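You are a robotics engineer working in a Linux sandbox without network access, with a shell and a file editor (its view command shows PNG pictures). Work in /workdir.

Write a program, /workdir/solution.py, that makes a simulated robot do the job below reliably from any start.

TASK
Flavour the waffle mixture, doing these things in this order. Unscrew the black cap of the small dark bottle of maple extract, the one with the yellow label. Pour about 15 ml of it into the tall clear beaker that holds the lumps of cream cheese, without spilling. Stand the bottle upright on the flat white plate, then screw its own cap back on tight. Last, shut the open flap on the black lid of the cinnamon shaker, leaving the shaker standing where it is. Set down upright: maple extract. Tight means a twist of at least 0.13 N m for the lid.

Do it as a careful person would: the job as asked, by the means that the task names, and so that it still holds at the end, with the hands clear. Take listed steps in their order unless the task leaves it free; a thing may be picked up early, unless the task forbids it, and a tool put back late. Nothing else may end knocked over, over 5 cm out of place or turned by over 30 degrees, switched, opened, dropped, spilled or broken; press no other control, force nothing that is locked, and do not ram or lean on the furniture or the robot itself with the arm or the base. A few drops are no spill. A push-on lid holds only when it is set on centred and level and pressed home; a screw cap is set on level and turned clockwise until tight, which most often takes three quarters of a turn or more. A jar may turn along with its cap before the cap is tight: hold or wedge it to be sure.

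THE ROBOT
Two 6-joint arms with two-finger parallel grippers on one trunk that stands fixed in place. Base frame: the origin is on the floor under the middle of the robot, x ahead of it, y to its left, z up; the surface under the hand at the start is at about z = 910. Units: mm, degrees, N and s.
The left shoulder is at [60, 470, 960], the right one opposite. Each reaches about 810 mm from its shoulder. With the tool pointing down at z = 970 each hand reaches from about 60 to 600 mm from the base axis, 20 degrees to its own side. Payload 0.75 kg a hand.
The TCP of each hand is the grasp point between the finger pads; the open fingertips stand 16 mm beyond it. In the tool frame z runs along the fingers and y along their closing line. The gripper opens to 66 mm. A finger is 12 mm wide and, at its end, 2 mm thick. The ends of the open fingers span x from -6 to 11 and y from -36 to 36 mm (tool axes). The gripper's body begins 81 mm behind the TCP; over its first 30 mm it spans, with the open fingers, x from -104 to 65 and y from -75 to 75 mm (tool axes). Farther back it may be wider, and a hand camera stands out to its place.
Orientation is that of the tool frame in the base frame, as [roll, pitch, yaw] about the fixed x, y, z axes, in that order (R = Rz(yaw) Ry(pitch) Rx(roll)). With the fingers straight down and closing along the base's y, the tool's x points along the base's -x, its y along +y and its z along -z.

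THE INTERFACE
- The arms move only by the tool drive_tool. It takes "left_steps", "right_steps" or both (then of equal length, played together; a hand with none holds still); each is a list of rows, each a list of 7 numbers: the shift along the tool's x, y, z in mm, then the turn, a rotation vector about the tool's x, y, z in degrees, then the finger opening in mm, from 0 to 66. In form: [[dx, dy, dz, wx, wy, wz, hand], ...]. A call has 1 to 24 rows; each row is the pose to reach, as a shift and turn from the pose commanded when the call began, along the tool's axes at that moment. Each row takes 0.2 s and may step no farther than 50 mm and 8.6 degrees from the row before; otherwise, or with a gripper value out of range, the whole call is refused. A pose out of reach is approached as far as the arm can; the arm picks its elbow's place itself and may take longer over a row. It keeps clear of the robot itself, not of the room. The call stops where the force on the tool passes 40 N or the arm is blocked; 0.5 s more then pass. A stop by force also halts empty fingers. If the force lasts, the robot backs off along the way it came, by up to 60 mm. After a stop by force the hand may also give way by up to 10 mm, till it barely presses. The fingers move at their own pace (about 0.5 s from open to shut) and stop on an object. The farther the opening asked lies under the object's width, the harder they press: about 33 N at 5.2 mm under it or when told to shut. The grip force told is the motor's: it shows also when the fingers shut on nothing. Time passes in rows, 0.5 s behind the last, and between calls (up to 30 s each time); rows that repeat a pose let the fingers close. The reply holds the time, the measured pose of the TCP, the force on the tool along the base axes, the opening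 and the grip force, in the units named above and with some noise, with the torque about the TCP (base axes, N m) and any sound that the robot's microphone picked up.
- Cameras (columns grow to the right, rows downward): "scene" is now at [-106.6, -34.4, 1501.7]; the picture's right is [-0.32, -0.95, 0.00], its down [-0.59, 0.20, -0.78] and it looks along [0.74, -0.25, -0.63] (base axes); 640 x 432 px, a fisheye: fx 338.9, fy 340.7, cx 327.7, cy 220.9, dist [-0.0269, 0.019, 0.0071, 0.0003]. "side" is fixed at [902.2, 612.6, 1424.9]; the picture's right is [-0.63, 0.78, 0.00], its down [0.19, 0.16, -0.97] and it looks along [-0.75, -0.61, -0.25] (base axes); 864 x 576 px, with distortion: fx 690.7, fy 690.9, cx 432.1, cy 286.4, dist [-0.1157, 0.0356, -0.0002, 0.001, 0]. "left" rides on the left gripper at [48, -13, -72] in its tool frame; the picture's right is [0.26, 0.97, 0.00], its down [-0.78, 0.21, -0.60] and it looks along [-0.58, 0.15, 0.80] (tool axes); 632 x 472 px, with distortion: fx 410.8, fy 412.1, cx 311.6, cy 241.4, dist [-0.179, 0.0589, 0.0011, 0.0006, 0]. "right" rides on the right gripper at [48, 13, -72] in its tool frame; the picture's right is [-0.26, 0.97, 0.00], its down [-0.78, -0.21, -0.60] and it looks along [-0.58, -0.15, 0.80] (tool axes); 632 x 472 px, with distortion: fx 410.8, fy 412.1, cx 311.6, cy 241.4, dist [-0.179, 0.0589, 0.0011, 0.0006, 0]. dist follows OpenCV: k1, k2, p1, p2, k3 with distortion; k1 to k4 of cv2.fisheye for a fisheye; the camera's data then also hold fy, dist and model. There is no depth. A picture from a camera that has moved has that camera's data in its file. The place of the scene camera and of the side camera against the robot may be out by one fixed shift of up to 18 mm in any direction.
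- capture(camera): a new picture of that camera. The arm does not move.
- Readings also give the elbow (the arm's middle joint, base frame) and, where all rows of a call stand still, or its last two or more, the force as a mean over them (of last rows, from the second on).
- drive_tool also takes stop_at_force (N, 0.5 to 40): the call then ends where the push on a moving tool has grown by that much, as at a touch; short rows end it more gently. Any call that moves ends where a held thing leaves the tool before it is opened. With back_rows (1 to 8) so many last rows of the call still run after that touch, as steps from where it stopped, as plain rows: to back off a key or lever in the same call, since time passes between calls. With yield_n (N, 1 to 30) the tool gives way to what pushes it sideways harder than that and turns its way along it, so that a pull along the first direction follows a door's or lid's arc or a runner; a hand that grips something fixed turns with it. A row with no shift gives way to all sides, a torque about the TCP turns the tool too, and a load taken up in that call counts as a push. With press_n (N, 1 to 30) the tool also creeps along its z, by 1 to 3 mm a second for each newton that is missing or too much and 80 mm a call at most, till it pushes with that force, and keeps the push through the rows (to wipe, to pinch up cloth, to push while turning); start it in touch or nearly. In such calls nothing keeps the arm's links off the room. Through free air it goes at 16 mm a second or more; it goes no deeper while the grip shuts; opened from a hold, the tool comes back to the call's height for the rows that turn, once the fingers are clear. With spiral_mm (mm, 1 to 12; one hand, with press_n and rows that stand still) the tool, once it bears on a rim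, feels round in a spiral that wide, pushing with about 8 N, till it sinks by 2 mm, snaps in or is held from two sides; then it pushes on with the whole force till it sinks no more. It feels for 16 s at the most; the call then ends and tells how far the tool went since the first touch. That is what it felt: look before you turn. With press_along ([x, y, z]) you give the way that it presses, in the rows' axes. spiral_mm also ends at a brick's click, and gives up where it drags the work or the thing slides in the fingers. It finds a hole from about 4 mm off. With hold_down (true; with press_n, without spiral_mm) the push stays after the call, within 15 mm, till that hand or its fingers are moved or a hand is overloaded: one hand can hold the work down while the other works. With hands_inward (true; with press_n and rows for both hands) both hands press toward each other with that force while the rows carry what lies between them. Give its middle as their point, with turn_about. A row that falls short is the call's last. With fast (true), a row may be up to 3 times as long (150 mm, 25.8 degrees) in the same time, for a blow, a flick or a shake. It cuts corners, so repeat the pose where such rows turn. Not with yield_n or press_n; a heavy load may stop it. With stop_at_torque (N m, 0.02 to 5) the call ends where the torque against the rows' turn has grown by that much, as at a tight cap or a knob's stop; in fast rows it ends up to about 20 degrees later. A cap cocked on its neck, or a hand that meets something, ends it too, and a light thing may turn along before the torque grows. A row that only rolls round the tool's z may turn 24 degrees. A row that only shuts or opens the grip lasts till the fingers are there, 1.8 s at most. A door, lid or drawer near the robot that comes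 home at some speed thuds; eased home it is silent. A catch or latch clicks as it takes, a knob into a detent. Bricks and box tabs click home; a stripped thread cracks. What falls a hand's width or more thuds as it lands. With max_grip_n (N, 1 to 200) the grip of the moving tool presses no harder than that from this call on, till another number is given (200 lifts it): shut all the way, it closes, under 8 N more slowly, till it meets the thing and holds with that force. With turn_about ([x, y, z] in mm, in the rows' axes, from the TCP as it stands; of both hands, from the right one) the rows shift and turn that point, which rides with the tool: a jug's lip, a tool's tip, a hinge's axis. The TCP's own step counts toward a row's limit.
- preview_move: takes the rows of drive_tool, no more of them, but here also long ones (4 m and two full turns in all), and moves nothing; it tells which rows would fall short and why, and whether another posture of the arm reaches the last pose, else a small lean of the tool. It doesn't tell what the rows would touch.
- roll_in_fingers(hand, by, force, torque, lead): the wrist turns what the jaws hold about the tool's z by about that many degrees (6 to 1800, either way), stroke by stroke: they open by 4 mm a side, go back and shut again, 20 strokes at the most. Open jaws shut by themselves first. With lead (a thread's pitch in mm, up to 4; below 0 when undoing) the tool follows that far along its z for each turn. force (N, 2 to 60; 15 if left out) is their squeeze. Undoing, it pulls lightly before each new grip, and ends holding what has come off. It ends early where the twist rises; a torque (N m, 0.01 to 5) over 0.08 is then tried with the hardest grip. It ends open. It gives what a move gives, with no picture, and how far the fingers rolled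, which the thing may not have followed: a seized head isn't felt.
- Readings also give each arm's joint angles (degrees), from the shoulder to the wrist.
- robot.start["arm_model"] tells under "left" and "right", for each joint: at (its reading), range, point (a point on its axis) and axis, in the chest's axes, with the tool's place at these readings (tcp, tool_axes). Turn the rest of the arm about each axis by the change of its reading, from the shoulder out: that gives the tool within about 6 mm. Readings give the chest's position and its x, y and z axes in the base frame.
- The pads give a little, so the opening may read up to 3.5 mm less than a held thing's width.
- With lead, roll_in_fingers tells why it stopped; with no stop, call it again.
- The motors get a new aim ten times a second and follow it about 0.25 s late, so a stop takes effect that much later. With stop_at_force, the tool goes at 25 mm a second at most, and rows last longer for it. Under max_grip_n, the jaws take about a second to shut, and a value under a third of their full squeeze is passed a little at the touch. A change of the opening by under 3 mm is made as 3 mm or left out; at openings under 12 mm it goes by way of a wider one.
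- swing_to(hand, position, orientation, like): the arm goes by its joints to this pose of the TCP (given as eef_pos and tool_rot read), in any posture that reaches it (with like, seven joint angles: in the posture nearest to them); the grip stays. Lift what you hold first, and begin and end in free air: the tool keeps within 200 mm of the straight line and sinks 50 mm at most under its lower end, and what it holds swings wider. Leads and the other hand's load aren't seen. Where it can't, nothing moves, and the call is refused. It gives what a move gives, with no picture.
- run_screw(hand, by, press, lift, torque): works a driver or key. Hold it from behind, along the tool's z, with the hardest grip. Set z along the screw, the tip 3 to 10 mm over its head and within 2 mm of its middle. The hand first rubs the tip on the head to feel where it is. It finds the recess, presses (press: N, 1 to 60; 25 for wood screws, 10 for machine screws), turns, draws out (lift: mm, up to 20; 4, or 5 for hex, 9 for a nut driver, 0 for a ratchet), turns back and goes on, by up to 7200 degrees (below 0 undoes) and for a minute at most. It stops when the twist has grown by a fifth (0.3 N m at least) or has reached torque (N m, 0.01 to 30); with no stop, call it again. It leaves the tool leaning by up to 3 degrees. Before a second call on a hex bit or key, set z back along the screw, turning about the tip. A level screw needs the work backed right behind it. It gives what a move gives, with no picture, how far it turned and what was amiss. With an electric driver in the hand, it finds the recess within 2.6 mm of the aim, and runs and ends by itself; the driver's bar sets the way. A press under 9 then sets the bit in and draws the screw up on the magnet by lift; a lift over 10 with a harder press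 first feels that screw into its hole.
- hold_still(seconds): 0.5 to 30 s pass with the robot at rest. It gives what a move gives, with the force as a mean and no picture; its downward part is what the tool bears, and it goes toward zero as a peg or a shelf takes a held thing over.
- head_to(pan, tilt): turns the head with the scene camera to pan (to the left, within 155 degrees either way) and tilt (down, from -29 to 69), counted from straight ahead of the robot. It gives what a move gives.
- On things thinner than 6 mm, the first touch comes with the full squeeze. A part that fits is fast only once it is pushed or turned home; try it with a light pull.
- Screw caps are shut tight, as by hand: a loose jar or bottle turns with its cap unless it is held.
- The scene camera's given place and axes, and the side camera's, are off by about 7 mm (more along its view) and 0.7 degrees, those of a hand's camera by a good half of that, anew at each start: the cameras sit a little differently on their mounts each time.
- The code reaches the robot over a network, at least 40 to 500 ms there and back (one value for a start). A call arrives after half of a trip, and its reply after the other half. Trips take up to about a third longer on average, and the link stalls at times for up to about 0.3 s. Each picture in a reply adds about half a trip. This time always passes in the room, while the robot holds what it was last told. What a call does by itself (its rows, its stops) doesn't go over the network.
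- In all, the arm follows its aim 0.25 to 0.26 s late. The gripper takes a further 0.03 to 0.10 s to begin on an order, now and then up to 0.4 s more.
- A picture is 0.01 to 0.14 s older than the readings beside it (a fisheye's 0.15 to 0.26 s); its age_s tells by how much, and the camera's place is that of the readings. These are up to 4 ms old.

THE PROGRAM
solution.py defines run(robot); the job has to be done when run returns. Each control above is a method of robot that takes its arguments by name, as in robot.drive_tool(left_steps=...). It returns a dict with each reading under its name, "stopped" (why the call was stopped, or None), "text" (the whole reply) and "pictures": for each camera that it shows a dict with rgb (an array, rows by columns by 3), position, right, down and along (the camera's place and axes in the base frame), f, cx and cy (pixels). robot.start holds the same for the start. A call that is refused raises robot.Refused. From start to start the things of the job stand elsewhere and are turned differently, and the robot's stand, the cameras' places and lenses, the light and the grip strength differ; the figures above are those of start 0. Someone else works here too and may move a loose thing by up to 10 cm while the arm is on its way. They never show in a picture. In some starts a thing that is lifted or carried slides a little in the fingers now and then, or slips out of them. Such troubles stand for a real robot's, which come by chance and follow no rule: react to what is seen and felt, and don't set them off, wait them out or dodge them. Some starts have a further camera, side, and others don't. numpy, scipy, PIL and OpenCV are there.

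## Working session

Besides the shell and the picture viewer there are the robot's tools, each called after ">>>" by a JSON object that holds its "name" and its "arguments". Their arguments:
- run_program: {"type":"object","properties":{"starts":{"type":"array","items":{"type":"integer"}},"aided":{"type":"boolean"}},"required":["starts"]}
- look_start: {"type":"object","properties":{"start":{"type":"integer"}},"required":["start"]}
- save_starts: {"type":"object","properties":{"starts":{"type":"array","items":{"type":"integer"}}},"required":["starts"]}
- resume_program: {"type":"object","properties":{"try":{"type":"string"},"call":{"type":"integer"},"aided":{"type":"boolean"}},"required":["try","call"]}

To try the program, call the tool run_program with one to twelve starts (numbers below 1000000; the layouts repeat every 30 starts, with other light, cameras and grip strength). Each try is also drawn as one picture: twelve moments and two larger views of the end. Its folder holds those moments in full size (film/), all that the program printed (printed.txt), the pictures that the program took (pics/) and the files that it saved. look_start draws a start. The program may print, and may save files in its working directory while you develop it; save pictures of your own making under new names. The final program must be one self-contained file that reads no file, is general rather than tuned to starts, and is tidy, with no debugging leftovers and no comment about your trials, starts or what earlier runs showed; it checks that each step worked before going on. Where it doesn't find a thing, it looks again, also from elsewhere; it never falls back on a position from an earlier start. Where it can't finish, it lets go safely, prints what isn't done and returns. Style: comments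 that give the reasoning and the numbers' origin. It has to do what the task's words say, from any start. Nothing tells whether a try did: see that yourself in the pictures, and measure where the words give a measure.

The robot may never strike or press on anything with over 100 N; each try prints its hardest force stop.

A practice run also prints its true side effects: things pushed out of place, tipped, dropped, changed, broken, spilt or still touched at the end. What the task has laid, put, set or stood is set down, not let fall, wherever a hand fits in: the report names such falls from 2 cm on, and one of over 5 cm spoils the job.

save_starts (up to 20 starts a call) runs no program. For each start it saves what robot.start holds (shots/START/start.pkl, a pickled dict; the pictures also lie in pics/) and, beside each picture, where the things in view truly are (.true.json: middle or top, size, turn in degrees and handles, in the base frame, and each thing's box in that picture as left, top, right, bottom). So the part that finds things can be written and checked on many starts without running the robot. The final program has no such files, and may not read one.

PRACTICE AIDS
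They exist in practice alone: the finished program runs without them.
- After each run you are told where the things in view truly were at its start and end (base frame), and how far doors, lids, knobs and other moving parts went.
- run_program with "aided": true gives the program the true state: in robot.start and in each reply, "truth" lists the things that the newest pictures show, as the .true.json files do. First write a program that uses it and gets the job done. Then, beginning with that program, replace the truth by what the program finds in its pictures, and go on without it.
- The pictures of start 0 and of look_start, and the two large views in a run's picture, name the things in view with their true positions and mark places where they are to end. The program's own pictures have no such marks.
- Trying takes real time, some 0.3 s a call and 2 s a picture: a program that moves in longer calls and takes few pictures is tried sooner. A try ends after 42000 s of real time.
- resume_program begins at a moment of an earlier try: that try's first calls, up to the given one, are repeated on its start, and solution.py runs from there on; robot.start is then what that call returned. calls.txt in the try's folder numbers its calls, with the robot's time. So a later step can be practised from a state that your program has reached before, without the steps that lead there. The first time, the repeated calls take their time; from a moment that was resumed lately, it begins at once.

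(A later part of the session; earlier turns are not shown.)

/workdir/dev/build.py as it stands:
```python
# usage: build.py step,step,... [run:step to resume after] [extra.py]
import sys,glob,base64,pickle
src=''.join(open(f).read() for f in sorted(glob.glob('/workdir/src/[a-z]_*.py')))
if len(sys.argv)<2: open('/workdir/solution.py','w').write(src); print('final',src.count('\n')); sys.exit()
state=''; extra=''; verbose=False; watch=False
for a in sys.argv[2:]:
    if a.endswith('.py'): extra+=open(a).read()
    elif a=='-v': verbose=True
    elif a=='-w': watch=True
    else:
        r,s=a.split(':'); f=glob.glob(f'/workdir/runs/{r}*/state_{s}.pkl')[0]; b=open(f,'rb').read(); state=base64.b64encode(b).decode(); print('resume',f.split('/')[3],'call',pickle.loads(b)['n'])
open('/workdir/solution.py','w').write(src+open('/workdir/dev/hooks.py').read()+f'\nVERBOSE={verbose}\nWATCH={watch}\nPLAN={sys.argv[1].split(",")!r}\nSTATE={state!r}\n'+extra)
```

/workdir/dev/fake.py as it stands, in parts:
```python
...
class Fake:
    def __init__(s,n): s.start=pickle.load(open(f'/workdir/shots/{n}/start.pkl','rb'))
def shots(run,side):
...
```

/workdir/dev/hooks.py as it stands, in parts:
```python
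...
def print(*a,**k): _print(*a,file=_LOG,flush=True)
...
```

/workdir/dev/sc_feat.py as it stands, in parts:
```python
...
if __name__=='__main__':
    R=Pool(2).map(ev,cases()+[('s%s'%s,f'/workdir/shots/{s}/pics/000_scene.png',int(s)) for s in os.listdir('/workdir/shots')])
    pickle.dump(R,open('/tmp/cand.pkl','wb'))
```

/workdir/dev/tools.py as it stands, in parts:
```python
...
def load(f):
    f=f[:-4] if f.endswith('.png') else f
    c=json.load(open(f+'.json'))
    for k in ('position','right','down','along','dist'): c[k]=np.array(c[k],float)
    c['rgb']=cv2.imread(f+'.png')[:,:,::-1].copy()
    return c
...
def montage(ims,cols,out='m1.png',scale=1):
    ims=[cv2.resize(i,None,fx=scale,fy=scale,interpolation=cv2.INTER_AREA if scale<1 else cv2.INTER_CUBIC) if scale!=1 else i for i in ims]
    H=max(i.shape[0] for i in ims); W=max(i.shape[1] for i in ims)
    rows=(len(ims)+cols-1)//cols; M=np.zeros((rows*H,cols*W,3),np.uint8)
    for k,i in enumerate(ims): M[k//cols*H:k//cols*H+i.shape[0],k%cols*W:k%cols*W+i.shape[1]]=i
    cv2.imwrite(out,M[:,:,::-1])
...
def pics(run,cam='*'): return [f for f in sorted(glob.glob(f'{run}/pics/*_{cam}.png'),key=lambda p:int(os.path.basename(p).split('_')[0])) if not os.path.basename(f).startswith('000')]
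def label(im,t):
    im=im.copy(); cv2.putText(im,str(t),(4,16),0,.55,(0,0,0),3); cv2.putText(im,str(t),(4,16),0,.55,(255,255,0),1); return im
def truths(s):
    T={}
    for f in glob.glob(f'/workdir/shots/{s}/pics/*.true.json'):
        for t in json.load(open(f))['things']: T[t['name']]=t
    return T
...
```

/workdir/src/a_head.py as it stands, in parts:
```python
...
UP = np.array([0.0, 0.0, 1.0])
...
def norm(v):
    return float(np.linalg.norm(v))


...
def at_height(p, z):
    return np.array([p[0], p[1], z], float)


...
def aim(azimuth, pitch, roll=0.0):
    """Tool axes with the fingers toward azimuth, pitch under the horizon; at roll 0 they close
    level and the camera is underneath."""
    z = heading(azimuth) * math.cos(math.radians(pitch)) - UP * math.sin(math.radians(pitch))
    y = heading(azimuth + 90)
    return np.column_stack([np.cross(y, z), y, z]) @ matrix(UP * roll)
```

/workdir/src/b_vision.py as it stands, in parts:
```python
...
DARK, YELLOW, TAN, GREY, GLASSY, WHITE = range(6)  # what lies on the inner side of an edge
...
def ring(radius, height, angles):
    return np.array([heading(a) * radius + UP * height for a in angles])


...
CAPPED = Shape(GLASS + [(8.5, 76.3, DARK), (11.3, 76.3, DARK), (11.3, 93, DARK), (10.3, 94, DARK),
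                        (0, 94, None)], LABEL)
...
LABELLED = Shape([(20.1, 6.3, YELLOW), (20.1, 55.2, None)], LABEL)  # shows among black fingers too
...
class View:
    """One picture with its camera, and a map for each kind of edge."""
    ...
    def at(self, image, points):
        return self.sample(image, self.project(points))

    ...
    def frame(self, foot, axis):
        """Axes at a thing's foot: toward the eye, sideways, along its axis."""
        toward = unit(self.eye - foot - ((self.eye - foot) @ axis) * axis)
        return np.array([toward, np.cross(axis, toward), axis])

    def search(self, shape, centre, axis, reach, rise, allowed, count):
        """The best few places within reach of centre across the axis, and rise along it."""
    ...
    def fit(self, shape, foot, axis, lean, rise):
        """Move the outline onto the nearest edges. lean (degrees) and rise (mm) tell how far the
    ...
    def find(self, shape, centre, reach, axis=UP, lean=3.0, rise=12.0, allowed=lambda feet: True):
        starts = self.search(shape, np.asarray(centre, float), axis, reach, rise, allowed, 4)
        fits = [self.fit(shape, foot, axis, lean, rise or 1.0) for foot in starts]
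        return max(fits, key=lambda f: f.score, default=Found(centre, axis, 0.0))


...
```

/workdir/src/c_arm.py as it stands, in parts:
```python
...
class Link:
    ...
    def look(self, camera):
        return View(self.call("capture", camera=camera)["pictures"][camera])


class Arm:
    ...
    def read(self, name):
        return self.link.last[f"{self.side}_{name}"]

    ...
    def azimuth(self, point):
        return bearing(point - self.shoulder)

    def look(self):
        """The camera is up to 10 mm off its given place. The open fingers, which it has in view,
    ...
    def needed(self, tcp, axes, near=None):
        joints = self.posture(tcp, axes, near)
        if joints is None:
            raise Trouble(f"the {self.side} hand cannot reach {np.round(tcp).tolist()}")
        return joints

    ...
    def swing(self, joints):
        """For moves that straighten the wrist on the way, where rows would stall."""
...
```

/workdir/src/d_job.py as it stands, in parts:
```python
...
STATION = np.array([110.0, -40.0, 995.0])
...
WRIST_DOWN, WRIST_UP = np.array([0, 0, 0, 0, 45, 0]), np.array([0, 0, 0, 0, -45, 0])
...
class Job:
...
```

>>> {"name": "run_program", "arguments": {"starts": [60,63,65,66,67,71,74,78], "aided": true}}

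```text
start 60: the program ran to its end; ended at 58 s after 36 calls; force stops 0; side effects: none; picture: runs/052_start60/film.png
truly, at the start (base frame, mm): maple extract bottle middle [473.0, -79.0, 955.0], turned -17.0 degrees; mixing beaker middle [375.0, 64.0, 1005.0], turned -117.0 degrees; side plate middle [350.0, -232.0, 920.0], turned 100.0 degrees; cinnamon shaker flap middle [379.0, 180.0, 1055.0], turned to 88.0 degrees (shut 0.0, open 110.0); tongs middle [514.0, -431.0, 925.0], turned -90.0 degrees; cinnamon shaker cap middle [380.0, 180.0, 1029.0], turned -90.0 degrees; cereal bowl middle [564.0, 377.0, 962.0], turned -90.0 degrees; cinnamon shaker middle [380.0, 180.0, 972.0], turned -90.0 degrees; stick blender middle [575.0, -341.0, 940.0], turned -90.0 degrees; blender button middle [575.0, -232.0, 969.0], slid to -0.0 (shut 0.0, open 3.0); cream cheese slice middle [363.0, 70.0, 971.0]
truly, at the end (base frame, mm): maple extract bottle middle [498.0, -187.0, 955.0], turned -22.0 degrees; mixing beaker middle [375.0, 64.0, 1005.0], turned -117.0 degrees; side plate middle [350.0, -232.0, 920.0], turned 100.0 degrees; cinnamon shaker flap middle [379.0, 180.0, 1055.0], turned to 88.0 degrees (shut 0.0, open 110.0); cinnamon shaker cap middle [380.0, 180.0, 1029.0], turned -90.0 degrees; tongs middle [514.0, -431.0, 925.0], turned -90.0 degrees; cereal bowl middle [564.0, 377.0, 962.0], turned -90.0 degrees; cinnamon shaker middle [380.0, 180.0, 972.0], turned -90.0 degrees; lid middle [498.0, -187.0, 995.0], turned -22.0 degrees; stick blender middle [575.0, -341.0, 940.0], turned -90.0 degrees; blender button middle [575.0, -232.0, 969.0], slid to -0.0 (shut 0.0, open 3.0); cream cheese slice middle [363.0, 70.0, 971.0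]
truly, parts that move: cinnamon shaker flap turns from 0 (shut) to 110 (open) degrees: 88 at the start, 88 to 88 on the way, 88 at the end; blender button slides from 0 (shut) to 3 (open) mm: -0 at the start, -0 to -0 on the way, -0 at the end; left gadget drawer slides from 0 (shut) to 360 (open) mm: 0 at the start, 0 to 0 on the way, 0 at the end; dial turns from 0 (shut) to 355 (open) degrees: 0 at the start, 0 to 0 on the way, 0 at the end
ble(f"cannot find the {missing[0]}")
<run_path>.Trouble: cannot find the bottle

start 63: the program ran to its end; ended at 212 s after 121 calls; force stops 0; side effects: extract is still touched; picture: runs/052_start63/film.png
truly, at the start (base frame, mm): maple extract bottle middle [457.0, 2.0, 955.0], turned 72.0 degrees; mixing beaker middle [496.0, 120.0, 1005.0], turned 5.0 degrees; side plate middle [385.0, -221.0, 920.0], turned 52.0 degrees; cinnamon shaker flap middle [429.0, 230.0, 1055.0], turned to 88.0 degrees (shut 0.0, open 110.0); cinnamon shaker cap middle [430.0, 230.0, 1029.0], turned -90.0 degrees; cinnamon shaker middle [430.0, 230.0, 972.0], turned -90.0 degrees; tongs middle [564.0, -381.0, 925.0], turned -90.0 degrees; cereal bowl middle [614.0, 427.0, 962.0], turned -90.0 degrees; blender beater disc middle [625.0, -467.0, 940.0], turned to -0.0 degrees (shut 0.0, open 360.0)
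truly, at the end (base frame, mm): maple extract bottle middle [106.0, -35.0, 1039.0], turned 18.0 degrees; mixing beaker middle [496.0, 120.0, 1005.0], turned 5.0 degrees; side plate middle [385.0, -221.0, 920.0], turned 52.0 degrees; cinnamon shaker flap middle [429.0, 230.0, 1055.0], turned to 88.0 degrees (shut 0.0, open 110.0); lid middle [413.0, -417.0, 919.0], turned 109.0 degrees; tongs middle [564.0, -381.0, 925.0], turned -90.0 degrees; blender beater disc middle [625.0, -467.0, 940.0], turned to -0.0 degrees (shut 0.0, open 360.0); stick blender middle [625.0, -291.0, 940.0], turned -90.0 degrees; blender button middle [625.0, -182.0, 969.0], slid to -0.0 (shut 0.0, open 3.0); left gadget drawer middle [497.0, -243.0, 758.0], slid to 0.0 (shut 0.0, open 360.0); paper towel middle [690.0, -588.0, 911.0], its own corners [[553.0, -518.0, 911.0], [558.0, -668.0, 911.0], [827.0, -658.0, 911.0], [822.0, -508.0, 911.0]], 100% lying open; right gadget drawer middle [497.0, -649.0, 758.0], slid to 0.0 (shut 0.0, open 360.0); cream cheese slice middle [497.0, 106.0, 971.0]; cinnamon shaker cap middle [430.0, 230.0, 1029.0], turned -90.0 degrees; cinnamon shaker middle [430.0, 230.0, 972.0], turned -90.0 degrees; cream cheese lump middle [492.0, 120.0, 939.0]
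truly, parts that move: cinnamon shaker flap turns from 0 (shut) to 110 (open) degrees: 88 at the start, 88 to 88 on the way, 88 at the end; blender beater disc turns from 0 (shut) to 360 (open) degrees: -0 at the start, -0 to -0 on the way, -0 at the end; blender button slides from 0 (shut) to 3 (open) mm: -0 at the start, -0 to -0 on the way, -0 at the end; left gadget drawer slides from 0 (shut) to 360 (open) mm: 0 at the start, 0 to 0 on the way, 0 at the end; cutlery drawer slides from 0 (shut) to 360 (open) mm: 0 at the start, 0 to 0 on the way, 0 at the end; right gadget drawer slides from 0 (shut) to 360 (open) mm: 0 at the start, 0 to 0 on the way, 0 at the end

start 65: the program ran to its end; ended at 174 s after 98 calls; force stops 0; side effects: extract is still touched; picture: runs/052_start65/film.png
truly, at the start (base frame, mm): maple extract bottle middle [349.0, -127.0, 955.0], turned -50.0 degrees; mixing beaker middle [424.0, 46.0, 1005.0], turned -7.0 degrees; side plate middle [327.0, -289.0, 920.0], turned -146.0 degrees; cinnamon shaker flap middle [379.0, 180.0, 1055.0], turned to 88.0 degrees (shut 0.0, open 110.0); tongs middle [514.0, -431.0, 925.0], turned -90.0 degrees; cinnamon shaker cap middle [380.0, 180.0, 1029.0], turned -90.0 degrees; cereal bowl middle [564.0, 377.0, 962.0], turned -90.0 degrees; cinnamon shaker middle [380.0, 180.0, 972.0], turned -90.0 degrees; lid middle [349.0, -127.0, 995.0], turned -50.0 degrees; stick blender middle [575.0, -341.0, 940.0], turned -90.0 degrees; blender button middle [575.0, -232.0, 969.0], slid to -0.0 (shut 0.0, open 3.0)
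truly, at the end (base frame, mm): maple extract bottle middle [118.0, -41.0, 1043.0], turned -153.0 degrees; mixing beaker middle [424.0, 46.0, 1005.0], turned -7.0 degrees; side plate middle [327.0, -289.0, 920.0], turned -146.0 degrees; cinnamon shaker flap middle [379.0, 180.0, 1055.0], turned to 88.0 degrees (shut 0.0, open 110.0); lid middle [410.0, -632.0, 919.0], turned -105.0 degrees; paper towel middle [640.0, -638.0, 911.0], its own corners [[503.0, -568.0, 911.0], [508.0, -718.0, 911.0], [777.0, -708.0, 911.0], [772.0, -558.0, 911.0]], 100% lying open; tongs middle [514.0, -431.0, 925.0], turned -90.0 degrees; right gadget drawer middle [447.0, -699.0, 758.0], slid to 0.0 (shut 0.0, open 360.0); cream cheese slice middle [422.0, 31.0, 971.0]; cream cheese lump middle [420.0, 46.0, 939.0]; cinnamon shaker cap middle [380.0, 180.0, 1029.0], turned -90.0 degrees; cinnamon shaker middle [380.0, 180.0, 972.0], turned -90.0 degrees; sweetener bottle cap middle [518.0, -15.0, 917.0], turned -90.0 degrees; stick blender middle [575.0, -341.0, 940.0], turned -90.0 degrees; left gadget drawer middle [447.0, -293.0, 758.0], slid to 0.0 (shut 0.0, open 360.0); blender button middle [575.0, -232.0, 969.0], slid to -0.0 (shut 0.0, open 3.0)
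truly, parts that move: cinnamon shaker flap turns from 0 (shut) to 110 (open) degrees: 88 at the start, 88 to 88 on the way, 88 at the end; blender button slides from 0 (shut) to 3 (open) mm: -0 at the start, -0 to -0 on the way, -0 at the end; left gadget drawer slides from 0 (shut) to 360 (open) mm: 0 at the start, 0 to 0 on the way, 0 at the end; cutlery drawer slides from 0 (shut) to 360 (open) mm: 0 at the start, 0 to 0 on the way, 0 at the end; right gadget drawer slides from 0 (shut) to 360 (open) mm: 0 at the start, 0 to 0 on the way, 0 at the end

start 66: the program ran to its end; ended at 77 s after 40 calls; force stops 0; side effects: extract tipped; extract is still touched; picture: runs/052_start66/film.png
truly, at the start (base frame, mm): maple extract bottle middle [355.0, -183.0, 955.0], turned -11.0 degrees; mixing beaker middle [326.0, 47.0, 1005.0], turned -166.0 degrees; side plate middle [390.0, -313.0, 920.0], turned 90.0 degrees; cinnamon shaker flap middle [379.0, 180.0, 1055.0], turned to 88.0 degrees (shut 0.0, open 110.0); tongs middle [514.0, -431.0, 925.0], turned -90.0 degrees; cinnamon shaker cap middle [380.0, 180.0, 1029.0], turned -90.0 degrees; lid middle [355.0, -183.0, 995.0], turned -11.0 degrees; cereal bowl middle [564.0, 377.0, 962.0], turned -90.0 degrees; cinnamon shaker middle [380.0, 180.0, 972.0], turned -90.0 degrees; stick blender middle [575.0, -341.0, 940.0], turned -90.0 degrees; blender button middle [575.0, -232.0, 969.0], slid to -0.0 (shut 0.0, open 3.0)
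truly, at the end (base frame, mm): maple extract bottle middle [90.0, -240.0, 1160.0], turned -8.0 degrees; mixing beaker middle [326.0, 47.0, 1005.0], turned -166.0 degrees; side plate middle [390.0, -313.0, 920.0], turned 90.0 degrees; cinnamon shaker flap middle [379.0, 180.0, 1055.0], turned to 88.0 degrees (shut 0.0, open 110.0); lid middle [94.0, -200.0, 1160.0], turned -8.0 degrees; cinnamon shaker cap middle [380.0, 180.0, 1029.0], turned -90.0 degrees; cereal bowl middle [564.0, 377.0, 962.0], turned -90.0 degrees; cinnamon shaker middle [380.0, 180.0, 972.0], turned -90.0 degrees; cream cheese slice middle [323.0, 61.0, 971.0]; cream cheese lump middle [330.0, 48.0, 939.0]
truly, parts that move: cinnamon shaker flap turns from 0 (shut) to 110 (open) degrees: 88 at the start, 88 to 88 on the way, 88 at the end; blender button slides from 0 (shut) to 3 (open) mm: -0 at the start, -0 to -0 on the way, -0 at the end; left gadget drawer slides from 0 (shut) to 360 (open) mm: 0 at the start, 0 to 0 on the way, 0 at the end
Refused: it found no way there; nothing moved

start 67: the program ran to its end; ended at 175 s after 93 calls; force stops 0; side effects: extract is still touched; picture: runs/052_start67/film.png
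truly, at the start (base frame, mm): maple extract bottle middle [374.0, -193.0, 955.0], turned -5.0 degrees; mixing beaker middle [416.0, 36.0, 1005.0], turned 116.0 degrees; side plate middle [329.0, -374.0, 920.0], turned 100.0 degrees; cinnamon shaker flap middle [379.0, 180.0, 1055.0], turned to 88.0 degrees (shut 0.0, open 110.0); tongs middle [514.0, -431.0, 925.0], turned -90.0 degrees; cinnamon shaker cap middle [380.0, 180.0, 1029.0], turned -90.0 degrees; lid middle [374.0, -193.0, 995.0], turned -5.0 degrees; cereal bowl middle [564.0, 377.0, 962.0], turned -90.0 degrees; cinnamon shaker middle [380.0, 180.0, 972.0], turned -90.0 degrees; stick blender middle [575.0, -341.0, 940.0], turned -90.0 degrees; blender button middle [575.0, -232.0, 969.0], slid to -0.0 (shut 0.0, open 3.0)
truly, at the end (base frame, mm): maple extract bottle middle [113.0, -41.0, 1031.0], turned 112.0 degrees; mixing beaker middle [416.0, 36.0, 1005.0], turned 116.0 degrees; side plate middle [329.0, -374.0, 920.0], turned 100.0 degrees; cinnamon shaker flap middle [379.0, 180.0, 1055.0], turned to 88.0 degrees (shut 0.0, open 110.0); lid middle [414.0, -634.0, 919.0], turned 169.0 degrees; tongs middle [514.0, -431.0, 925.0], turned -90.0 degrees; paper towel middle [640.0, -638.0, 911.0], its own corners [[503.0, -568.0, 911.0], [508.0, -718.0, 911.0], [777.0, -708.0, 911.0], [772.0, -558.0, 911.0]], 100% lying open; right gadget drawer middle [447.0, -699.0, 758.0], slid to 0.0 (shut 0.0, open 360.0); cream cheese lump middle [418.0, 33.0, 939.0]; cream cheese slice middle [429.0, 42.0, 971.0]; cinnamon shaker middle [380.0, 180.0, 972.0], turned -90.0 degrees; cinnamon shaker cap middle [380.0, 180.0, 1029.0], turned -90.0 degrees; stick blender middle [575.0, -341.0, 940.0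], turned -90.0 degrees; sweetener bottle cap middle [518.0, -15.0, 917.0], turned -90.0 degrees; left gadget drawer middle [447.0, -293.0, 758.0], slid to 0.0 (shut 0.0, open 360.0); blender button middle [575.0, -232.0, 969.0], slid to -0.0 (shut 0.0, open 3.0)
truly, parts that move: cinnamon shaker flap turns from 0 (shut) to 110 (open) degrees: 88 at the start, 88 to 88 on the way, 88 at the end; blender button slides from 0 (shut) to 3 (open) mm: -0 at the start, -0 to -0 on the way, -0 at the end; left gadget drawer slides from 0 (shut) to 360 (open) mm: 0 at the start, 0 to 0 on the way, 0 at the end; cutlery drawer slides from 0 (shut) to 360 (open) mm: 0 at the start, 0 to 0 on the way, 0 at the end; right gadget drawer slides from 0 (shut) to 360 (open) mm: 0 at the start, 0 to 0 on the way, 0 at the end

start 71: the program ran to its end; ended at 59 s after 32 calls; force stops 0; side effects: extract tipped; picture: runs/052_start71/film.png
truly, at the start (base frame, mm): maple extract bottle middle [562.0, -35.0, 955.0], turned 61.0 degrees; mixing beaker middle [605.0, 125.0, 1005.0], turned 98.0 degrees; side plate middle [535.0, -244.0, 920.0], turned 134.0 degrees; cinnamon shaker flap middle [579.0, 280.0, 1055.0], turned to 88.0 degrees (shut 0.0, open 110.0); cinnamon shaker cap middle [580.0, 280.0, 1029.0], turned -90.0 degrees; cinnamon shaker middle [580.0, 280.0, 972.0], turned -90.0 degrees
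truly, at the end (base frame, mm): maple extract bottle middle [600.0, -88.0, 930.0], turned -31.0 degrees; mixing beaker middle [605.0, 125.0, 1005.0], turned 98.0 degrees; side plate middle [535.0, -244.0, 920.0], turned 134.0 degrees; cinnamon shaker flap middle [579.0, 280.0, 1055.0], turned to 88.0 degrees (shut 0.0, open 110.0); cinnamon shaker cap middle [580.0, 280.0, 1029.0], turned -90.0 degrees; cinnamon shaker middle [580.0, 280.0, 972.0], turned -90.0 degrees
truly, parts that move: cinnamon shaker flap turns from 0 (shut) to 110 (open) degrees: 88 at the start, 88 to 88 on the way, 88 at the end; blender button slides from 0 (shut) to 3 (open) mm: -0 at the start, -0 to -0 on the way, -0 at the end; left gadget drawer slides from 0 (shut) to 360 (open) mm: 0 at the start, 0 to 0 on the way, 0 at the end; blender beater disc turns from 0 (shut) to 360 (open) degrees: -0 at the start, -0 to -0 on the way, -0 at the end
list()}")
<run_path>.Trouble: the right hand cannot reach [596.0, -86.0, 930.0]

start 74: the program ran to its end; ended at 267 s after 138 calls; force stops 0; side effects: extract is still touched; picture: runs/052_start74/film.png
truly, at the start (base frame, mm): maple extract bottle middle [419.0, -144.0, 955.0], turned -23.0 degrees; mixing beaker middle [382.0, 33.0, 1005.0], turned -138.0 degrees; side plate middle [400.0, -334.0, 920.0], turned -30.0 degrees; cinnamon shaker flap middle [429.0, 180.0, 1055.0], turned to 88.0 degrees (shut 0.0, open 110.0); cinnamon shaker cap middle [430.0, 180.0, 1029.0], turned -90.0 degrees; tongs middle [564.0, -431.0, 925.0], turned -90.0 degrees; cinnamon shaker middle [430.0, 180.0, 972.0], turned -90.0 degrees; lid middle [419.0, -144.0, 995.0], turned -23.0 degrees; cereal bowl middle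 [614.0, 377.0, 962.0], turned -90.0 degrees; stick blender middle [625.0, -341.0, 940.0], turned -90.0 degrees; blender button middle [625.0, -232.0, 969.0], slid to -0.0 (shut 0.0, open 3.0)
truly, at the end (base frame, mm): maple extract bottle middle [113.0, -39.0, 1029.0], turned -77.0 degrees; mixing beaker middle [382.0, 33.0, 1005.0], turned -138.0 degrees; side plate middle [400.0, -334.0, 920.0], turned -30.0 degrees; cinnamon shaker flap middle [429.0, 180.0, 1055.0], turned to 88.0 degrees (shut 0.0, open 110.0); lid middle [436.0, -562.0, 919.0], turned -10.0 degrees; tongs middle [564.0, -431.0, 925.0], turned -90.0 degrees; cream cheese slice middle [373.0, 44.0, 971.0]; paper towel middle [690.0, -638.0, 911.0], its own corners [[553.0, -568.0, 911.0], [558.0, -718.0, 911.0], [827.0, -708.0, 911.0], [822.0, -558.0, 911.0]], 100% lying open; cream cheese lump middle [385.0, 36.0, 939.0]; right gadget drawer middle [497.0, -699.0, 758.0], slid to 0.0 (shut 0.0, open 360.0); stick blender middle [625.0, -341.0, 940.0], turned -90.0 degrees; left gadget drawer middle [497.0, -293.0, 758.0], slid to 0.0 (shut 0.0, open 360.0); cinnamon shaker middle [430.0, 180.0, 972.0], turned -90.0 degrees; cinnamon shaker cap middle [430.0, 180.0, 1029.0], turned -90.0 degrees; blender button middle [625.0, -232.0, 969.0], slid to -0.0 (shut 0.0, open 3.0)
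truly, parts that move: cinnamon shaker flap turns from 0 (shut) to 110 (open) degrees: 88 at the start, 88 to 88 on the way, 88 at the end; blender button slides from 0 (shut) to 3 (open) mm: -0 at the start, -0 to -0 on the way, -0 at the end; left gadget drawer slides from 0 (shut) to 360 (open) mm: 0 at the start, 0 to 0 on the way, 0 at the end; cutlery drawer slides from 0 (shut) to 360 (open) mm: 0 at the start, 0 to 0 on the way, 0 at the end; right gadget drawer slides from 0 (shut) to 360 (open) mm: 0 at the start, 0 to 0 on the way, 0 at the end

start 78: the program ran to its end; ended at 45 s after 30 calls; force stops 0; side effects: extract tipped; picture: runs/052_start78/film.png
truly, at the start (base frame, mm): maple extract bottle middle [278.0, -71.0, 955.0], turned 92.0 degrees; mixing beaker middle [416.0, 4.0, 1005.0], turned -69.0 degrees; side plate middle [379.0, -323.0, 920.0], turned -84.0 degrees; cinnamon shaker flap middle [379.0, 180.0, 1055.0], turned to 88.0 degrees (shut 0.0, open 110.0); tongs middle [514.0, -431.0, 925.0], turned -90.0 degrees; cinnamon shaker cap middle [380.0, 180.0, 1029.0], turned -90.0 degrees; cereal bowl middle [564.0, 377.0, 962.0], turned -90.0 degrees; blender beater disc middle [575.0, -517.0, 940.0], turned to -0.0 degrees (shut 0.0, open 360.0); cinnamon shaker middle [380.0, 180.0, 972.0], turned -90.0 degrees; stick blender middle [575.0, -341.0, 940.0], turned -90.0 degrees; blender button middle [575.0, -232.0, 969.0], slid to -0.0 (shut 0.0, open 3.0); lid middle [278.0, -71.0, 995.0], turned 92.0 degrees
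truly, at the end (base frame, mm): maple extract bottle middle [352.0, -63.0, 930.0], turned -1.0 degrees; mixing beaker middle [416.0, 4.0, 1005.0], turned -69.0 degrees; side plate middle [379.0, -323.0, 920.0], turned -84.0 degrees; cinnamon shaker flap middle [379.0, 180.0, 1055.0], turned to 88.0 degrees (shut 0.0, open 110.0); tongs middle [514.0, -431.0, 925.0], turned -90.0 degrees; cinnamon shaker cap middle [380.0, 180.0, 1029.0], turned -90.0 degrees; cereal bowl middle [564.0, 377.0, 962.0], turned -90.0 degrees; blender beater disc middle [575.0, -517.0, 940.0], turned to -0.0 degrees (shut 0.0, open 360.0); cinnamon shaker middle [380.0, 180.0, 972.0], turned -90.0 degrees; stick blender middle [575.0, -341.0, 940.0], turned -90.0 degrees; blender button middle [575.0, -232.0, 969.0], slid to -0.0 (shut 0.0, open 3.0)
truly, parts that move: cinnamon shaker flap turns from 0 (shut) to 110 (open) degrees: 88 at the start, 88 to 88 on the way, 88 at the end; blender beater disc turns from 0 (shut) to 360 (open) degrees: -0 at the start, -0 to -0 on the way, -0 at the end; blender button slides from 0 (shut) to 3 (open) mm: -0 at the start, -0 to -0 on the way, -0 at the end; left gadget drawer slides from 0 (shut) to 360 (open) mm: 0 at the start, 0 to 0 on the way, 0 at the end; cutlery drawer slides from 0 (shut) to 360 (open) mm: 0 at the start, 0 to 0 on the way, 0 at the end
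 take the fallen bottle")
<run_path>.Trouble: no room to take the fallen bottle
```

```bash
cd /workdir; for s in 60 63 65 66 67 71 74 78; do echo "== $s"; sed -n '/^dropped/,$p' runs/052_start$s/log.txt | grep -E "dropped|lying|FAIL|STOP|way|==|LABELLED" | cut -c1-200 | head -12; done; python3 - <<'E'
exec(open('/workdir/dev/fake.py').read())
ims=[]
for s in (60,71,78,66):
    P=pics(f'/workdir/runs/052_start{s}','scene'); ims.append(label(load(P[-1 if s!=60 else -5])['rgb'],s))
montage(ims,2,'/workdir/m1.png')
C,F=pickle.load(open('/workdir/runs/052_start60/log.pkl','rb'))
for f in F:
    if f[1]=='CAPPED' and f[0][1]=='scene': print(f[0],f[3],'%.2f'%f[5])
E
```

```text
== 60
dropped 20 [ 516.6 -361.8 1049.1] maple  [498.0, -187.0, 955.0] y-22.0 t0 | lid [498.0, -187.0, 995.0] y-22.0 t0 | rel 0
   lying (23, 'scene') 0.30 [ 531.  -196.5  917.3] d [ 14.3 165.4 -12.7] az -16 up -1 cpu 6 maple  [498.0, -187.0, 955.0] y-22.0 t0 | lid [498.0, -187.0, 995.0] y-22.0 t0 | rel 0
FAIL fetch_bottle [('fetch_bottle', 1121), ('pick_bottle', 1005), ('survey', 867)] <run_path>.Trouble: cannot find the bottle
== 63
dropped 25 [ 476.7 -215.8 1065.5] maple  [458.0, -90.0, 955.0] y66.0 t0 | lid [458.0, -90.0, 995.0] y66.0 t0 | rel 0
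   lying (28, 'scene') 0.47 [484.8 -79.3 930.9] d [  8.  136.5   0.9] az -9 up 3 cpu 8 maple  [458.0, -90.0, 955.0] y66.0 t0 | lid [458.0, -90.0, 995.0] y66.0 t0 | rel 0
   way (75, 0, 0, 45.0) cpu 0.5 bias [  7.7 -12.9   0. ]
   way (75, 0, 0, 45.0) cpu 0.8 bias [  6.5 -12.4   0. ]
   find (40, 'right') LABELLED 0.71 [ 440.1 -113.4  998.6] d [1.5 1.3 9.2] lean [-0.6 -0.8]
   way (90, 0, 0, 45.0) cpu 0.0 bias [  1.6 -15.6   0. ]
   way (90, 0, 0, 45.0) cpu 0.0 bias [  1.3 -26.4   0. ]
   find (72, 'right') LABELLED 0.68 [ 416.4 -413.3 1006.7] d [-0.6 -0.2 14. ] lean [-1.2  0.2]
   find (74, 'right') LABELLED 0.82 [109.6 -42.  997. ] d [-0.8  0.5 10.4] lean [-0.4  1.1]
== fetch_bottle call 74 t 132.2 real 268 maple  [108.0, -39.0, 1039.0] y18.0 t0 | lid [108.0, -39.0, 1079.0] y18.0 t0 | rel 0
   find (77, 'left') LABELLED 0.83 [ 100.   -42.3 1003.2] d [-9.6 -0.2  6.2] lean [0.1 2. ]
   find (80, 'left') LABELLED 0.78 [ 101.1  -40.4 1001.5] d [ 1.1  1.9 -1.7] lean [-0.  1.]
== 65
dropped 38 [ 239.8  -66.7 1035.7] maple  [315.0, -106.0, 955.0] y-44.0 t0 | lid [315.0, -106.0, 995.0] y-44.0 t0 | rel 0
   lying (42, 'scene') 0.37 [ 343.4 -114.1  913.8] d [103.6 -47.3 -16.2] az -13 up -3 cpu 13 maple  [315.0, -106.0, 955.0] y-44.0 t0 | lid [315.0, -106.0, 995.0] y-44.0 t0 | rel 0
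   way (90, 0, -45, 45.0) cpu 0.1 bias [-3.4  5.8  0. ]
   way (90, 0, -45, 45.0) cpu 0.0 bias [-1.5  2.1  0. ]
   find (54, 'right') LABELLED 0.61 [ 305.4 -103.3  996.5] d [ 1.4  0.  10. ] lean [ 0.8 -0.2]
   find (56, 'right') LABELLED 0.76 [110.9 -38.9 994.5] d [-1.3  0.3 10. ] lean [-0.2 -0.2]
== fetch_bottle call 56 t 107.2 real 207 maple  [118.0, -39.0, 1038.0] y-152.0 t1 | lid [118.0, -39.0, 1078.0] y-152.0 t1 | rel 0
   find (59, 'left') LABELLED 0.80 [120.7 -52.6 996.5] d [  9.8 -13.7   1.9] lean [0.5 0.2]
   find (61, 'left') LABELLED 0.80 [120.9 -41.2 992.7] d [ 0.2 11.4 -3.8] lean [ 0.7 -0.6]
   find (63, 'left') LABELLED 0.64 [120.9 -42.1 994.7] d [ 0. -1.  2.] lean [ 0.4 -0.2]
== hand_to_left call 65 t 125.8 real 28 maple  [118.0, -41.0, 1039.0] y-153.0 t1 | lid [117.0, -41.0, 1079.0] y-153.0 t1 | rel 0
== unscrew call 80 t 148.2 real 38 maple  [118.0, -41.0, 1041.0] y-153.0 t1 | lid [118.0, -43.0, 1105.0] y173.0 t3 | rel -34
== 66
dropped 20 [ 253.4 -100.1 1051.3] maple  [392.0, -154.0, 930.0] y-87.0 t90 | lid [432.0, -152.0, 930.0] y-87.0 t90 | rel 0
   lying (23, 'scene') 0.75 [ 401.5 -152.7  908.7] d [148.1 -52.6 -21.3] az 2 up 1 cpu 12 maple  [392.0, -154.0, 930.0] y-87.0 t90 | lid [432.0, -152.0, 930.0] y-87.0 t90 | rel 0
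   lying (25, 'right') 0.83 [ 383.9 -151.1  927.8] d [ 2.7 -0.1 -2.2] az 1 up -0 cpu 2 maple  [392.0, -154.0, 930.0] y-87.0 t90 | lid [432.0, -152.0, 930.0] y-87.0 t90 | rel 0
   lying (31, 'right') 0.77 [ 384.5 -150.5  929.2] d [0.7 0.5 1.4] az 1 up -0 cpu 1 maple  [392.0, -154.0, 930.0] y-87.0 t90 | lid [432.0, -152.0, 930.0] y-87.0 t90 | rel 0
FAIL fetch_bottle [('fetch_bottle', 1120), ('fetch_fallen', 1108), ('reach_in', 1139), ('swing', 652), ('_c', 1592), ('call', 461), ('call', 67), ('_answer', 53)] Refused: it found no way there; nothi
== 67
dropped 19 [ 265.4 -107.5 1048.7] maple  [411.0, -139.0, 930.0] y121.0 t90 | lid [446.0, -118.0, 930.0] y121.0 t90 | rel 0
   lying (22, 'scene') 0.79 [ 419.7 -139.3  907.9] d [154.2 -31.8 -22.1] az 37 up 4 cpu 12 maple  [411.0, -139.0, 930.0] y121.0 t90 | lid [446.0, -118.0, 930.0] y121.0 t90 | rel 0
   lying (24, 'right') 0.90 [ 407.3 -146.9  929.4] d [ 3.9 -2.5 -0.6] az 38 up 0 cpu 2 maple  [411.0, -139.0, 930.0] y121.0 t90 | lid [446.0, -118.0, 930.0] y121.0 t90 | rel 0
   lying (29, 'right') 0.85 [ 407.1 -145.9  930. ] d [-0.2  1.   0.6] az 38 up -0 cpu 1 maple  [411.0, -139.0, 930.0] y121.0 t90 | lid [446.0, -118.0, 930.0] y121.0 t90 | rel 0
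== fetch_bottle call 35 t 75.1 real 148 maple  [112.0, -38.0, 1038.0] y113.0 t7 | lid [116.0, -38.0, 1078.0] y113.0 t7 | rel 0
   find (38, 'left') LABELLED 0.77 [105.1 -37.4 992. ] d [-4.7 -1.4  1. ] lean [12.8 -4.3]
   find (40, 'left') LABELLED 0.73 [105.2 -29.3 987.1] d [ 0.   8.1 -4.9] lean [13.8 -4. ]
   find (43, 'left') LABELLED 0.66 [108.3 -37.6 990.1] d [ 3.1 -8.3  2.9] lean [12.7  0.5]
== hand_to_left call 45 t 95.1 real 39 maple  [113.0, -40.0, 1035.0] y112.0 t7 | lid [117.0, -39.0, 1075.0] y112.0 t7 | rel 0
== unscrew call 74 t 145.9 real 81 maple  [111.0, -41.0, 1031.0] y112.0 t7 | lid [115.0, -42.0, 1097.0] y80.0 t5 | rel -32
== park_cap call 93 t 175.4 real 52 maple  [113.0, -41.0, 1031.0] y112.0 t7 | lid [414.0, -634.0, 919.0] y169.0 t0 | rel 57
== 71
dropped 26 [ 553.5 -242.1 1058.3] maple  [600.0, -88.0, 930.0] y-31.0 t90 | lid [621.0, -54.0, 930.0] y-31.0 t90 | rel 0
   lying (29, 'scene') 0.81 [595.1 -73.4 906.1] d [ 41.6 168.7 -23.9] az 61 up 1 cpu 7 maple  [600.0, -88.0, 930.0] y-31.0 t90 | lid [621.0, -54.0, 930.0] y-31.0 t90 | rel 0
FAIL fetch_bottle [('fetch_bottle', 1120), ('fetch_fallen', 1095), ('needed', 595)] <run_path>.Trouble: the right hand cannot reach [596.0, -86.0, 930.0]
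== 74
dropped 22 [ 279.5  -69.1 1042. ] maple  [374.0, -114.0, 955.0] y-31.0 t0 | lid [374.0, -114.0, 995.0] y-31.0 t0 | rel 0
   lying (26, 'scene') 0.40 [ 403.9 -117.2  934.3] d [124.5 -48.1   4.3] az -12 up 2 cpu 12 maple  [374.0, -114.0, 955.0] y-31.0 t0 | lid [374.0, -114.0, 995.0] y-31.0 t0 | rel 0
   way (75, -15, 0, 45.0) cpu 0.1 bias [-14.4  -4.4   0. ]
   way (75, -15, 0, 45.0) cpu 0.1 bias [-8.7 -3.5  0. ]
   find (40, 'right') LABELLED 0.60 [ 366.4 -116.  1001.8] d [ 0.9 -0.4  9.5] lean [-0.1 -0.3]
   way (90, 0, 0, 45.0) cpu 0.0 bias [-14.  -4.   0.]
   way (90, 0, 0, 45.0) cpu 0.1 bias [-16.8  -6.2   0. ]
   find (73, 'right') LABELLED 0.54 [ 427.3 -557.9 1002.3] d [-1.   0.6 14.2] lean [-1.2  0.5]
   find (76, 'right') LABELLED 0.77 [109.  -41.5 991.3] d [-0.9  0.2  9.9] lean [-1.4  0.8]
== fetch_bottle call 76 t 154.5 real 292 maple  [113.0, -39.0, 1032.0] y-76.0 t2 | lid [112.0, -39.0, 1072.0] y-76.0 t2 | rel 0
   find (79, 'left') LABELLED 0.72 [ 118.9  -34.8 1003.1] d [ 9.9  6.7 11.8] lean [-3.2  3.1]
   find (82, 'left') LABELLED 0.72 [ 118.2  -34.3 1000.6] d [-0.6  0.5 -2.5] lean [-3.   1.8]
== 78
dropped 24 [ 442.7 -307.4 1046.5] maple  [352.0, -63.0, 930.0] y-1.0 t90 | lid [353.0, -23.0, 930.0] y-1.0 t90 | rel 0
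   lying (27, 'scene') 0.83 [369.  -68.7 916.2] d [-73.7 238.7 -13.8] az 88 up -0 cpu 8 maple  [352.0, -63.0, 930.0] y-1.0 t90 | lid [353.0, -23.0, 930.0] y-1.0 t90 | rel 0
FAIL fetch_bottle [('fetch_bottle', 1120), ('fetch_fallen', 1096)] <run_path>.Trouble: no room to take the fallen bottle
(3, 'scene') [470.6 -81.5 909.9] 0.75
(4, 'scene') [470.7 -81.5 909.9] 0.75
(6, 'scene') [470.6 -81.4 909.9] 0.73
(23, 'scene') [ 485.8 -183.4  917.7] 0.30
(23, 'scene') [ 495.2 -186.4  910. ] 0.31
(24, 'scene') [ 495.3 -186.1  910. ] 0.31
(27, 'scene') [ 492.4 -181.3  910. ] 0.26
(30, 'scene') [ 498.7 -191.   910. ] 0.31
(33, 'scene') [ 495.3 -185.7  910. ] 0.33
```

View /workdir/m1.png

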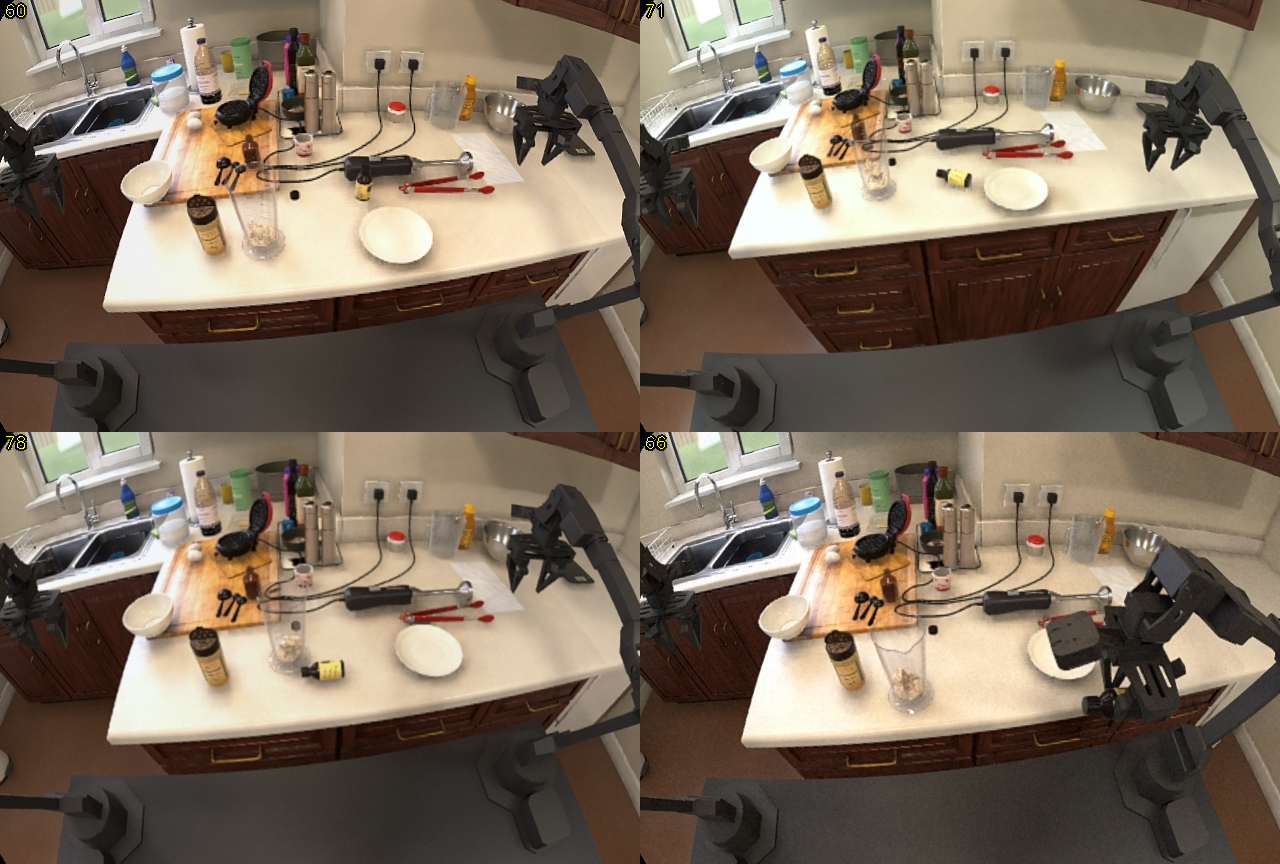

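```bash
cd /workdir; cat > /tmp/t.py <<'E'
exec(open('/workdir/dev/fake.py').read())
from multiprocessing import Pool
np.set_printoptions(precision=2)
SH=np.array([60,-470,960.])
def allowed(feet): return (feet[:,0]>200)&((np.linalg.norm((feet-SH)[:,:2],axis=1)<640)|((np.linalg.norm(feet[:,:2],axis=1)<760)))
def ev(c):
    k,p,t=c; v=View(load(p)); out=[]
    G=[v.fit(CAPPED,f,UP,.5,1) for f in v.search(CAPPED,np.array([450,-180,910.]),UP,680,0,lambda ft: allowed(ft)&(np.linalg.norm(ft-t,axis=1)>100),6)]
    for f in [v.find(CAPPED,t,50,lean=.5,rise=0)]+G:
        P=f.foot+np.vstack([ring(20,h,range(-60,61,20)) for h in (14,30,46)])@v.frame(f.foot,UP); y=v.at(v.maps[YELLOW],P)
        out.append((k,f.foot,f.score,np.nanpercentile(y,50),np.nanpercentile(y,75)))
    return out
C=[(s,f'/workdir/shots/{s}/pics/000_scene.png',at_height(truths(int(s))['maple extract bottle']['centre'],910)) for s in os.listdir('/workdir/shots')]
C+=[('x60',p,np.array([498,-187,910.])) for p in pics('/workdir/runs/052_start60','scene')[-5:]]
C+=[('x39',p,np.array([402,-616,910.])) for p in pics('/workdir/runs/048_start39','scene')[-5:]]
R=Pool(2).map(ev,C); T=[r[0] for r in R if r[0][0]!='x39']; F=[f for r in R for f in r[1:] if f[2]>.2]
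for i in (2,3,4): print(i,'T',np.percentile([t[i] for t in T],[0,5,25,50,100]),'F',np.percentile([t[i] for t in F],[0,50,75,95,100]))
print(sorted([(round(t[3],2),t[0],round(t[2],2)) for t in T])[:6])
print(*sorted([(round(float(t[3]),2),t[0],round(t[2],2),t[1][:2].round().tolist()) for t in F],reverse=True)[:8])
E
OMP_NUM_THREADS=1 python3 /tmp/t.py 2>&1 | grep -v Warn | tail; tail -8 runs/052_start66/calls.txt; tail -4 runs/052_start66/log.txt | cut -c1-220
```

```text
2 T [0.26 0.33 0.66 0.7  0.77] F [0.2  0.24 0.26 0.31 0.36]
3 T [0.73 1.14 1.46 1.6  1.91] F [0.   0.64 0.76 0.97 1.17]
4 T [0.97 1.44 1.7  1.79 2.13] F [0.29 0.76 0.89 1.12 1.55]
[(np.float32(0.73), '1', 0.54), (np.float32(1.02), '61', 0.63), (np.float32(1.05), '91', 0.63), (np.float32(1.14), '8', 0.56), (np.float32(1.16), '4', 0.69), (np.float32(1.27), '106', 0.74)]
(1.17, '103', 0.31, [549.0, 81.0]) (1.08, '4', 0.26, [584.0, 92.0]) (1.0, '91', 0.25, [662.0, 39.0]) (0.99, '77', 0.29, [606.0, 84.0]) (0.98, '72', 0.24, [636.0, 99.0]) (0.97, '15', 0.24, [650.0, 40.0]) (0.97, '104', 0.25, [603.0, 149.0]) (0.96, '10', 0.26, [600.0, 63.0])
32 66.6 s drive_tool
33 67.6 s drive_tool
34 69.1 s drive_tool
35 71.1 s drive_tool
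36 74.9 s drive_tool
37 75.5 s capture
38 75.9 s capture
39 76.4 s capture
   fingers 0 34 right [ 389.5 -152.6  932. ] q [44.1 22.5 83.4 -0.3 74.3 43.3] lead [ 0.1  0.1  0.   0.5 -0.  -0.3] gap 37.5 F [-1.2, -0.8, 4.0] T -0.03
FAIL fetch_bottle [('fetch_bottle', 1120), ('fetch_fallen', 1108), ('reach_in', 1139), ('swing', 652), ('_c', 1592), ('call', 461), ('call', 67), ('_answer', 53)] Refused: it found no way there; nothing moved
    36 left [ 300.6  469.9 1158.1] q [  0.1 -19.2  90.7  -0.1 109.    0.1] lead [-0.1 -0.1  0.1  0.1 -0.1 -0. ] gap 66.0 F [0.0, 0.5, 1.0] T 0.0
    36 right [  84.9 -232.9 1162. ] q [ 84.4 -19.7  90.4  -0.5 109.3   1. ] lead [-0.9 -1.5  0.8  0.8 -0.2 -1.2] gap 37.5 F [1.8, 10.6, 8.9] T -0.05
```

```bash
cd /workdir; cat > /tmp/t.py <<'E'
exec(open('/workdir/dev/fake.py').read())
from multiprocessing import Pool
np.set_printoptions(precision=2)
SH=np.array([60,-470,960.])
def allowed(feet): return (feet[:,0]>200)&((np.linalg.norm((feet-SH)[:,:2],axis=1)<640)|((np.linalg.norm(feet[:,:2],axis=1)<760)))
def ev(c):
    k,p,t=c; v=View(load(p))
    return k,v.find(LABELLED,t,50,lean=.5,rise=0),v.find(LABELLED,np.array([450,-180,910.]),680,lean=.5,rise=0,allowed=lambda ft: allowed(ft)&(np.linalg.norm(ft-t,axis=1)>100)),t
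C=[(s,f'/workdir/shots/{s}/pics/000_scene.png',at_height(truths(int(s))['maple extract bottle']['centre'],910)) for s in os.listdir('/workdir/shots')]
C+=[('x60',p,np.array([498,-187,910.])) for p in pics('/workdir/runs/052_start60','scene')[-5:]]
R=Pool(2).map(ev,C)
print(*['%s:%.2f'%(k,a.score) for k,a,b,t in sorted(R,key=lambda r:r[1].score)[:12]]); print([round(a.score,2) for k,a,b,t in R if k=='x60'])
print(*['%s:%.2f%s'%(k,b.score,b.foot[:2].round()) for k,a,b,t in sorted(R,key=lambda r:-r[2].score)[:10]])
E
OMP_NUM_THREADS=1 python3 /tmp/t.py 2>&1 | grep -v Warn | tail
cat > /tmp/x.py <<'E'

def run(robot):
    job=Job(robot); a=job.right; a.opening=0
    axes=aim(a.azimuth(STATION),0)
    for tag,tcp,ax in (('same',STATION+52*UP,axes),('again',STATION+52*UP,axes)):
        q=a.needed(tcp,ax,WRIST_UP)
        try: a.swing(q); _print(tag,'ok',a.joints); a.swing(np.r_[q[0],job.home[a][1:]])
        except robot.Refused as e: _print(tag,e)
    for share in (.5,.8,.9,1):
        try: a.swing(job.home[a]+share*(q-job.home[a])); _print(share,'ok',a.joints)
        except robot.Refused as e: _print(share,e)
    job.link.look('scene')
E
python3 dev/build.py t /tmp/x.py
```

```text
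1:0.52 75:0.54 15:0.59 91:0.60 19:0.62 8:0.63 61:0.64 95:0.69 79:0.69 109:0.69 4:0.69 12:0.70
[0.82, 0.83, 0.81, 0.82, 0.81]
4:0.63[736. 105.] x60:0.54[694. 142.] 77:0.51[608.  84.] 95:0.50[728. 155.] 103:0.49[693.  88.] x60:0.48[695. 141.] 2:0.48[728. 140.] x60:0.47[727. 143.] x60:0.47[694. 141.] 6:0.47[681. 139.]
```

>>> {"name": "resume_program", "arguments": {"try": "052_start66", "call": 36, "aided": true}}

```text
start 66: the program crashed; ended at 75 s after 0 calls; force stops 0; side effects: extract tipped; extract is still touched; picture: runs/053_start66/film.png
truly, at the start (base frame, mm): maple extract bottle middle [355.0, -183.0, 955.0], turned -11.0 degrees; mixing beaker middle [326.0, 47.0, 1005.0], turned -166.0 degrees; side plate middle [390.0, -313.0, 920.0], turned 90.0 degrees; cinnamon shaker flap middle [379.0, 180.0, 1055.0], turned to 88.0 degrees (shut 0.0, open 110.0); tongs middle [514.0, -431.0, 925.0], turned -90.0 degrees; cinnamon shaker cap middle [380.0, 180.0, 1029.0], turned -90.0 degrees; lid middle [355.0, -183.0, 995.0], turned -11.0 degrees; cereal bowl middle [564.0, 377.0, 962.0], turned -90.0 degrees; cinnamon shaker middle [380.0, 180.0, 972.0], turned -90.0 degrees; stick blender middle [575.0, -341.0, 940.0], turned -90.0 degrees; blender button middle [575.0, -232.0, 969.0], slid to -0.0 (shut 0.0, open 3.0)
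truly, at the end (base frame, mm): maple extract bottle middle [90.0, -239.0, 1160.0], turned -7.0 degrees; mixing beaker middle [326.0, 47.0, 1005.0], turned -166.0 degrees; side plate middle [390.0, -313.0, 920.0], turned 90.0 degrees; cinnamon shaker flap middle [379.0, 180.0, 1055.0], turned to 88.0 degrees (shut 0.0, open 110.0); lid middle [94.0, -200.0, 1160.0], turned -7.0 degrees; cinnamon shaker cap middle [380.0, 180.0, 1029.0], turned -90.0 degrees; cereal bowl middle [564.0, 377.0, 962.0], turned -90.0 degrees; cinnamon shaker middle [380.0, 180.0, 972.0], turned -90.0 degrees; cream cheese slice middle [323.0, 61.0, 971.0]; cream cheese lump middle [330.0, 48.0, 939.0]
truly, parts that move: cinnamon shaker flap turns from 0 (shut) to 110 (open) degrees: 88 at the start, 88 to 88 on the way, 88 at the end; blender button slides from 0 (shut) to 3 (open) mm: -0 at the start, -0 to -0 on the way, -0 at the end; left gadget drawer slides from 0 (shut) to 360 (open) mm: 0 at the start, 0 to 0 on the way, 0 at the end
Traceback (most recent call last):
  File "solution.py", line 1680, in run
    job=Job(robot); a=job.right; a.opening=0
  File "solution.py", line 826, in __init__
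    self.left, self.right = Arm(self.link, "left"), Arm(self.link, "right")
                            ~~~^^^^^^^^^^^^^^^^^^^
  File "solution.py", line 495, in __init__
    camera = View(link.robot.start["pictures"][side])
                  ~~~~~~~~~~~~~~~~~~~~~~~~~~~~^^^^^^
KeyError: 'left'
```

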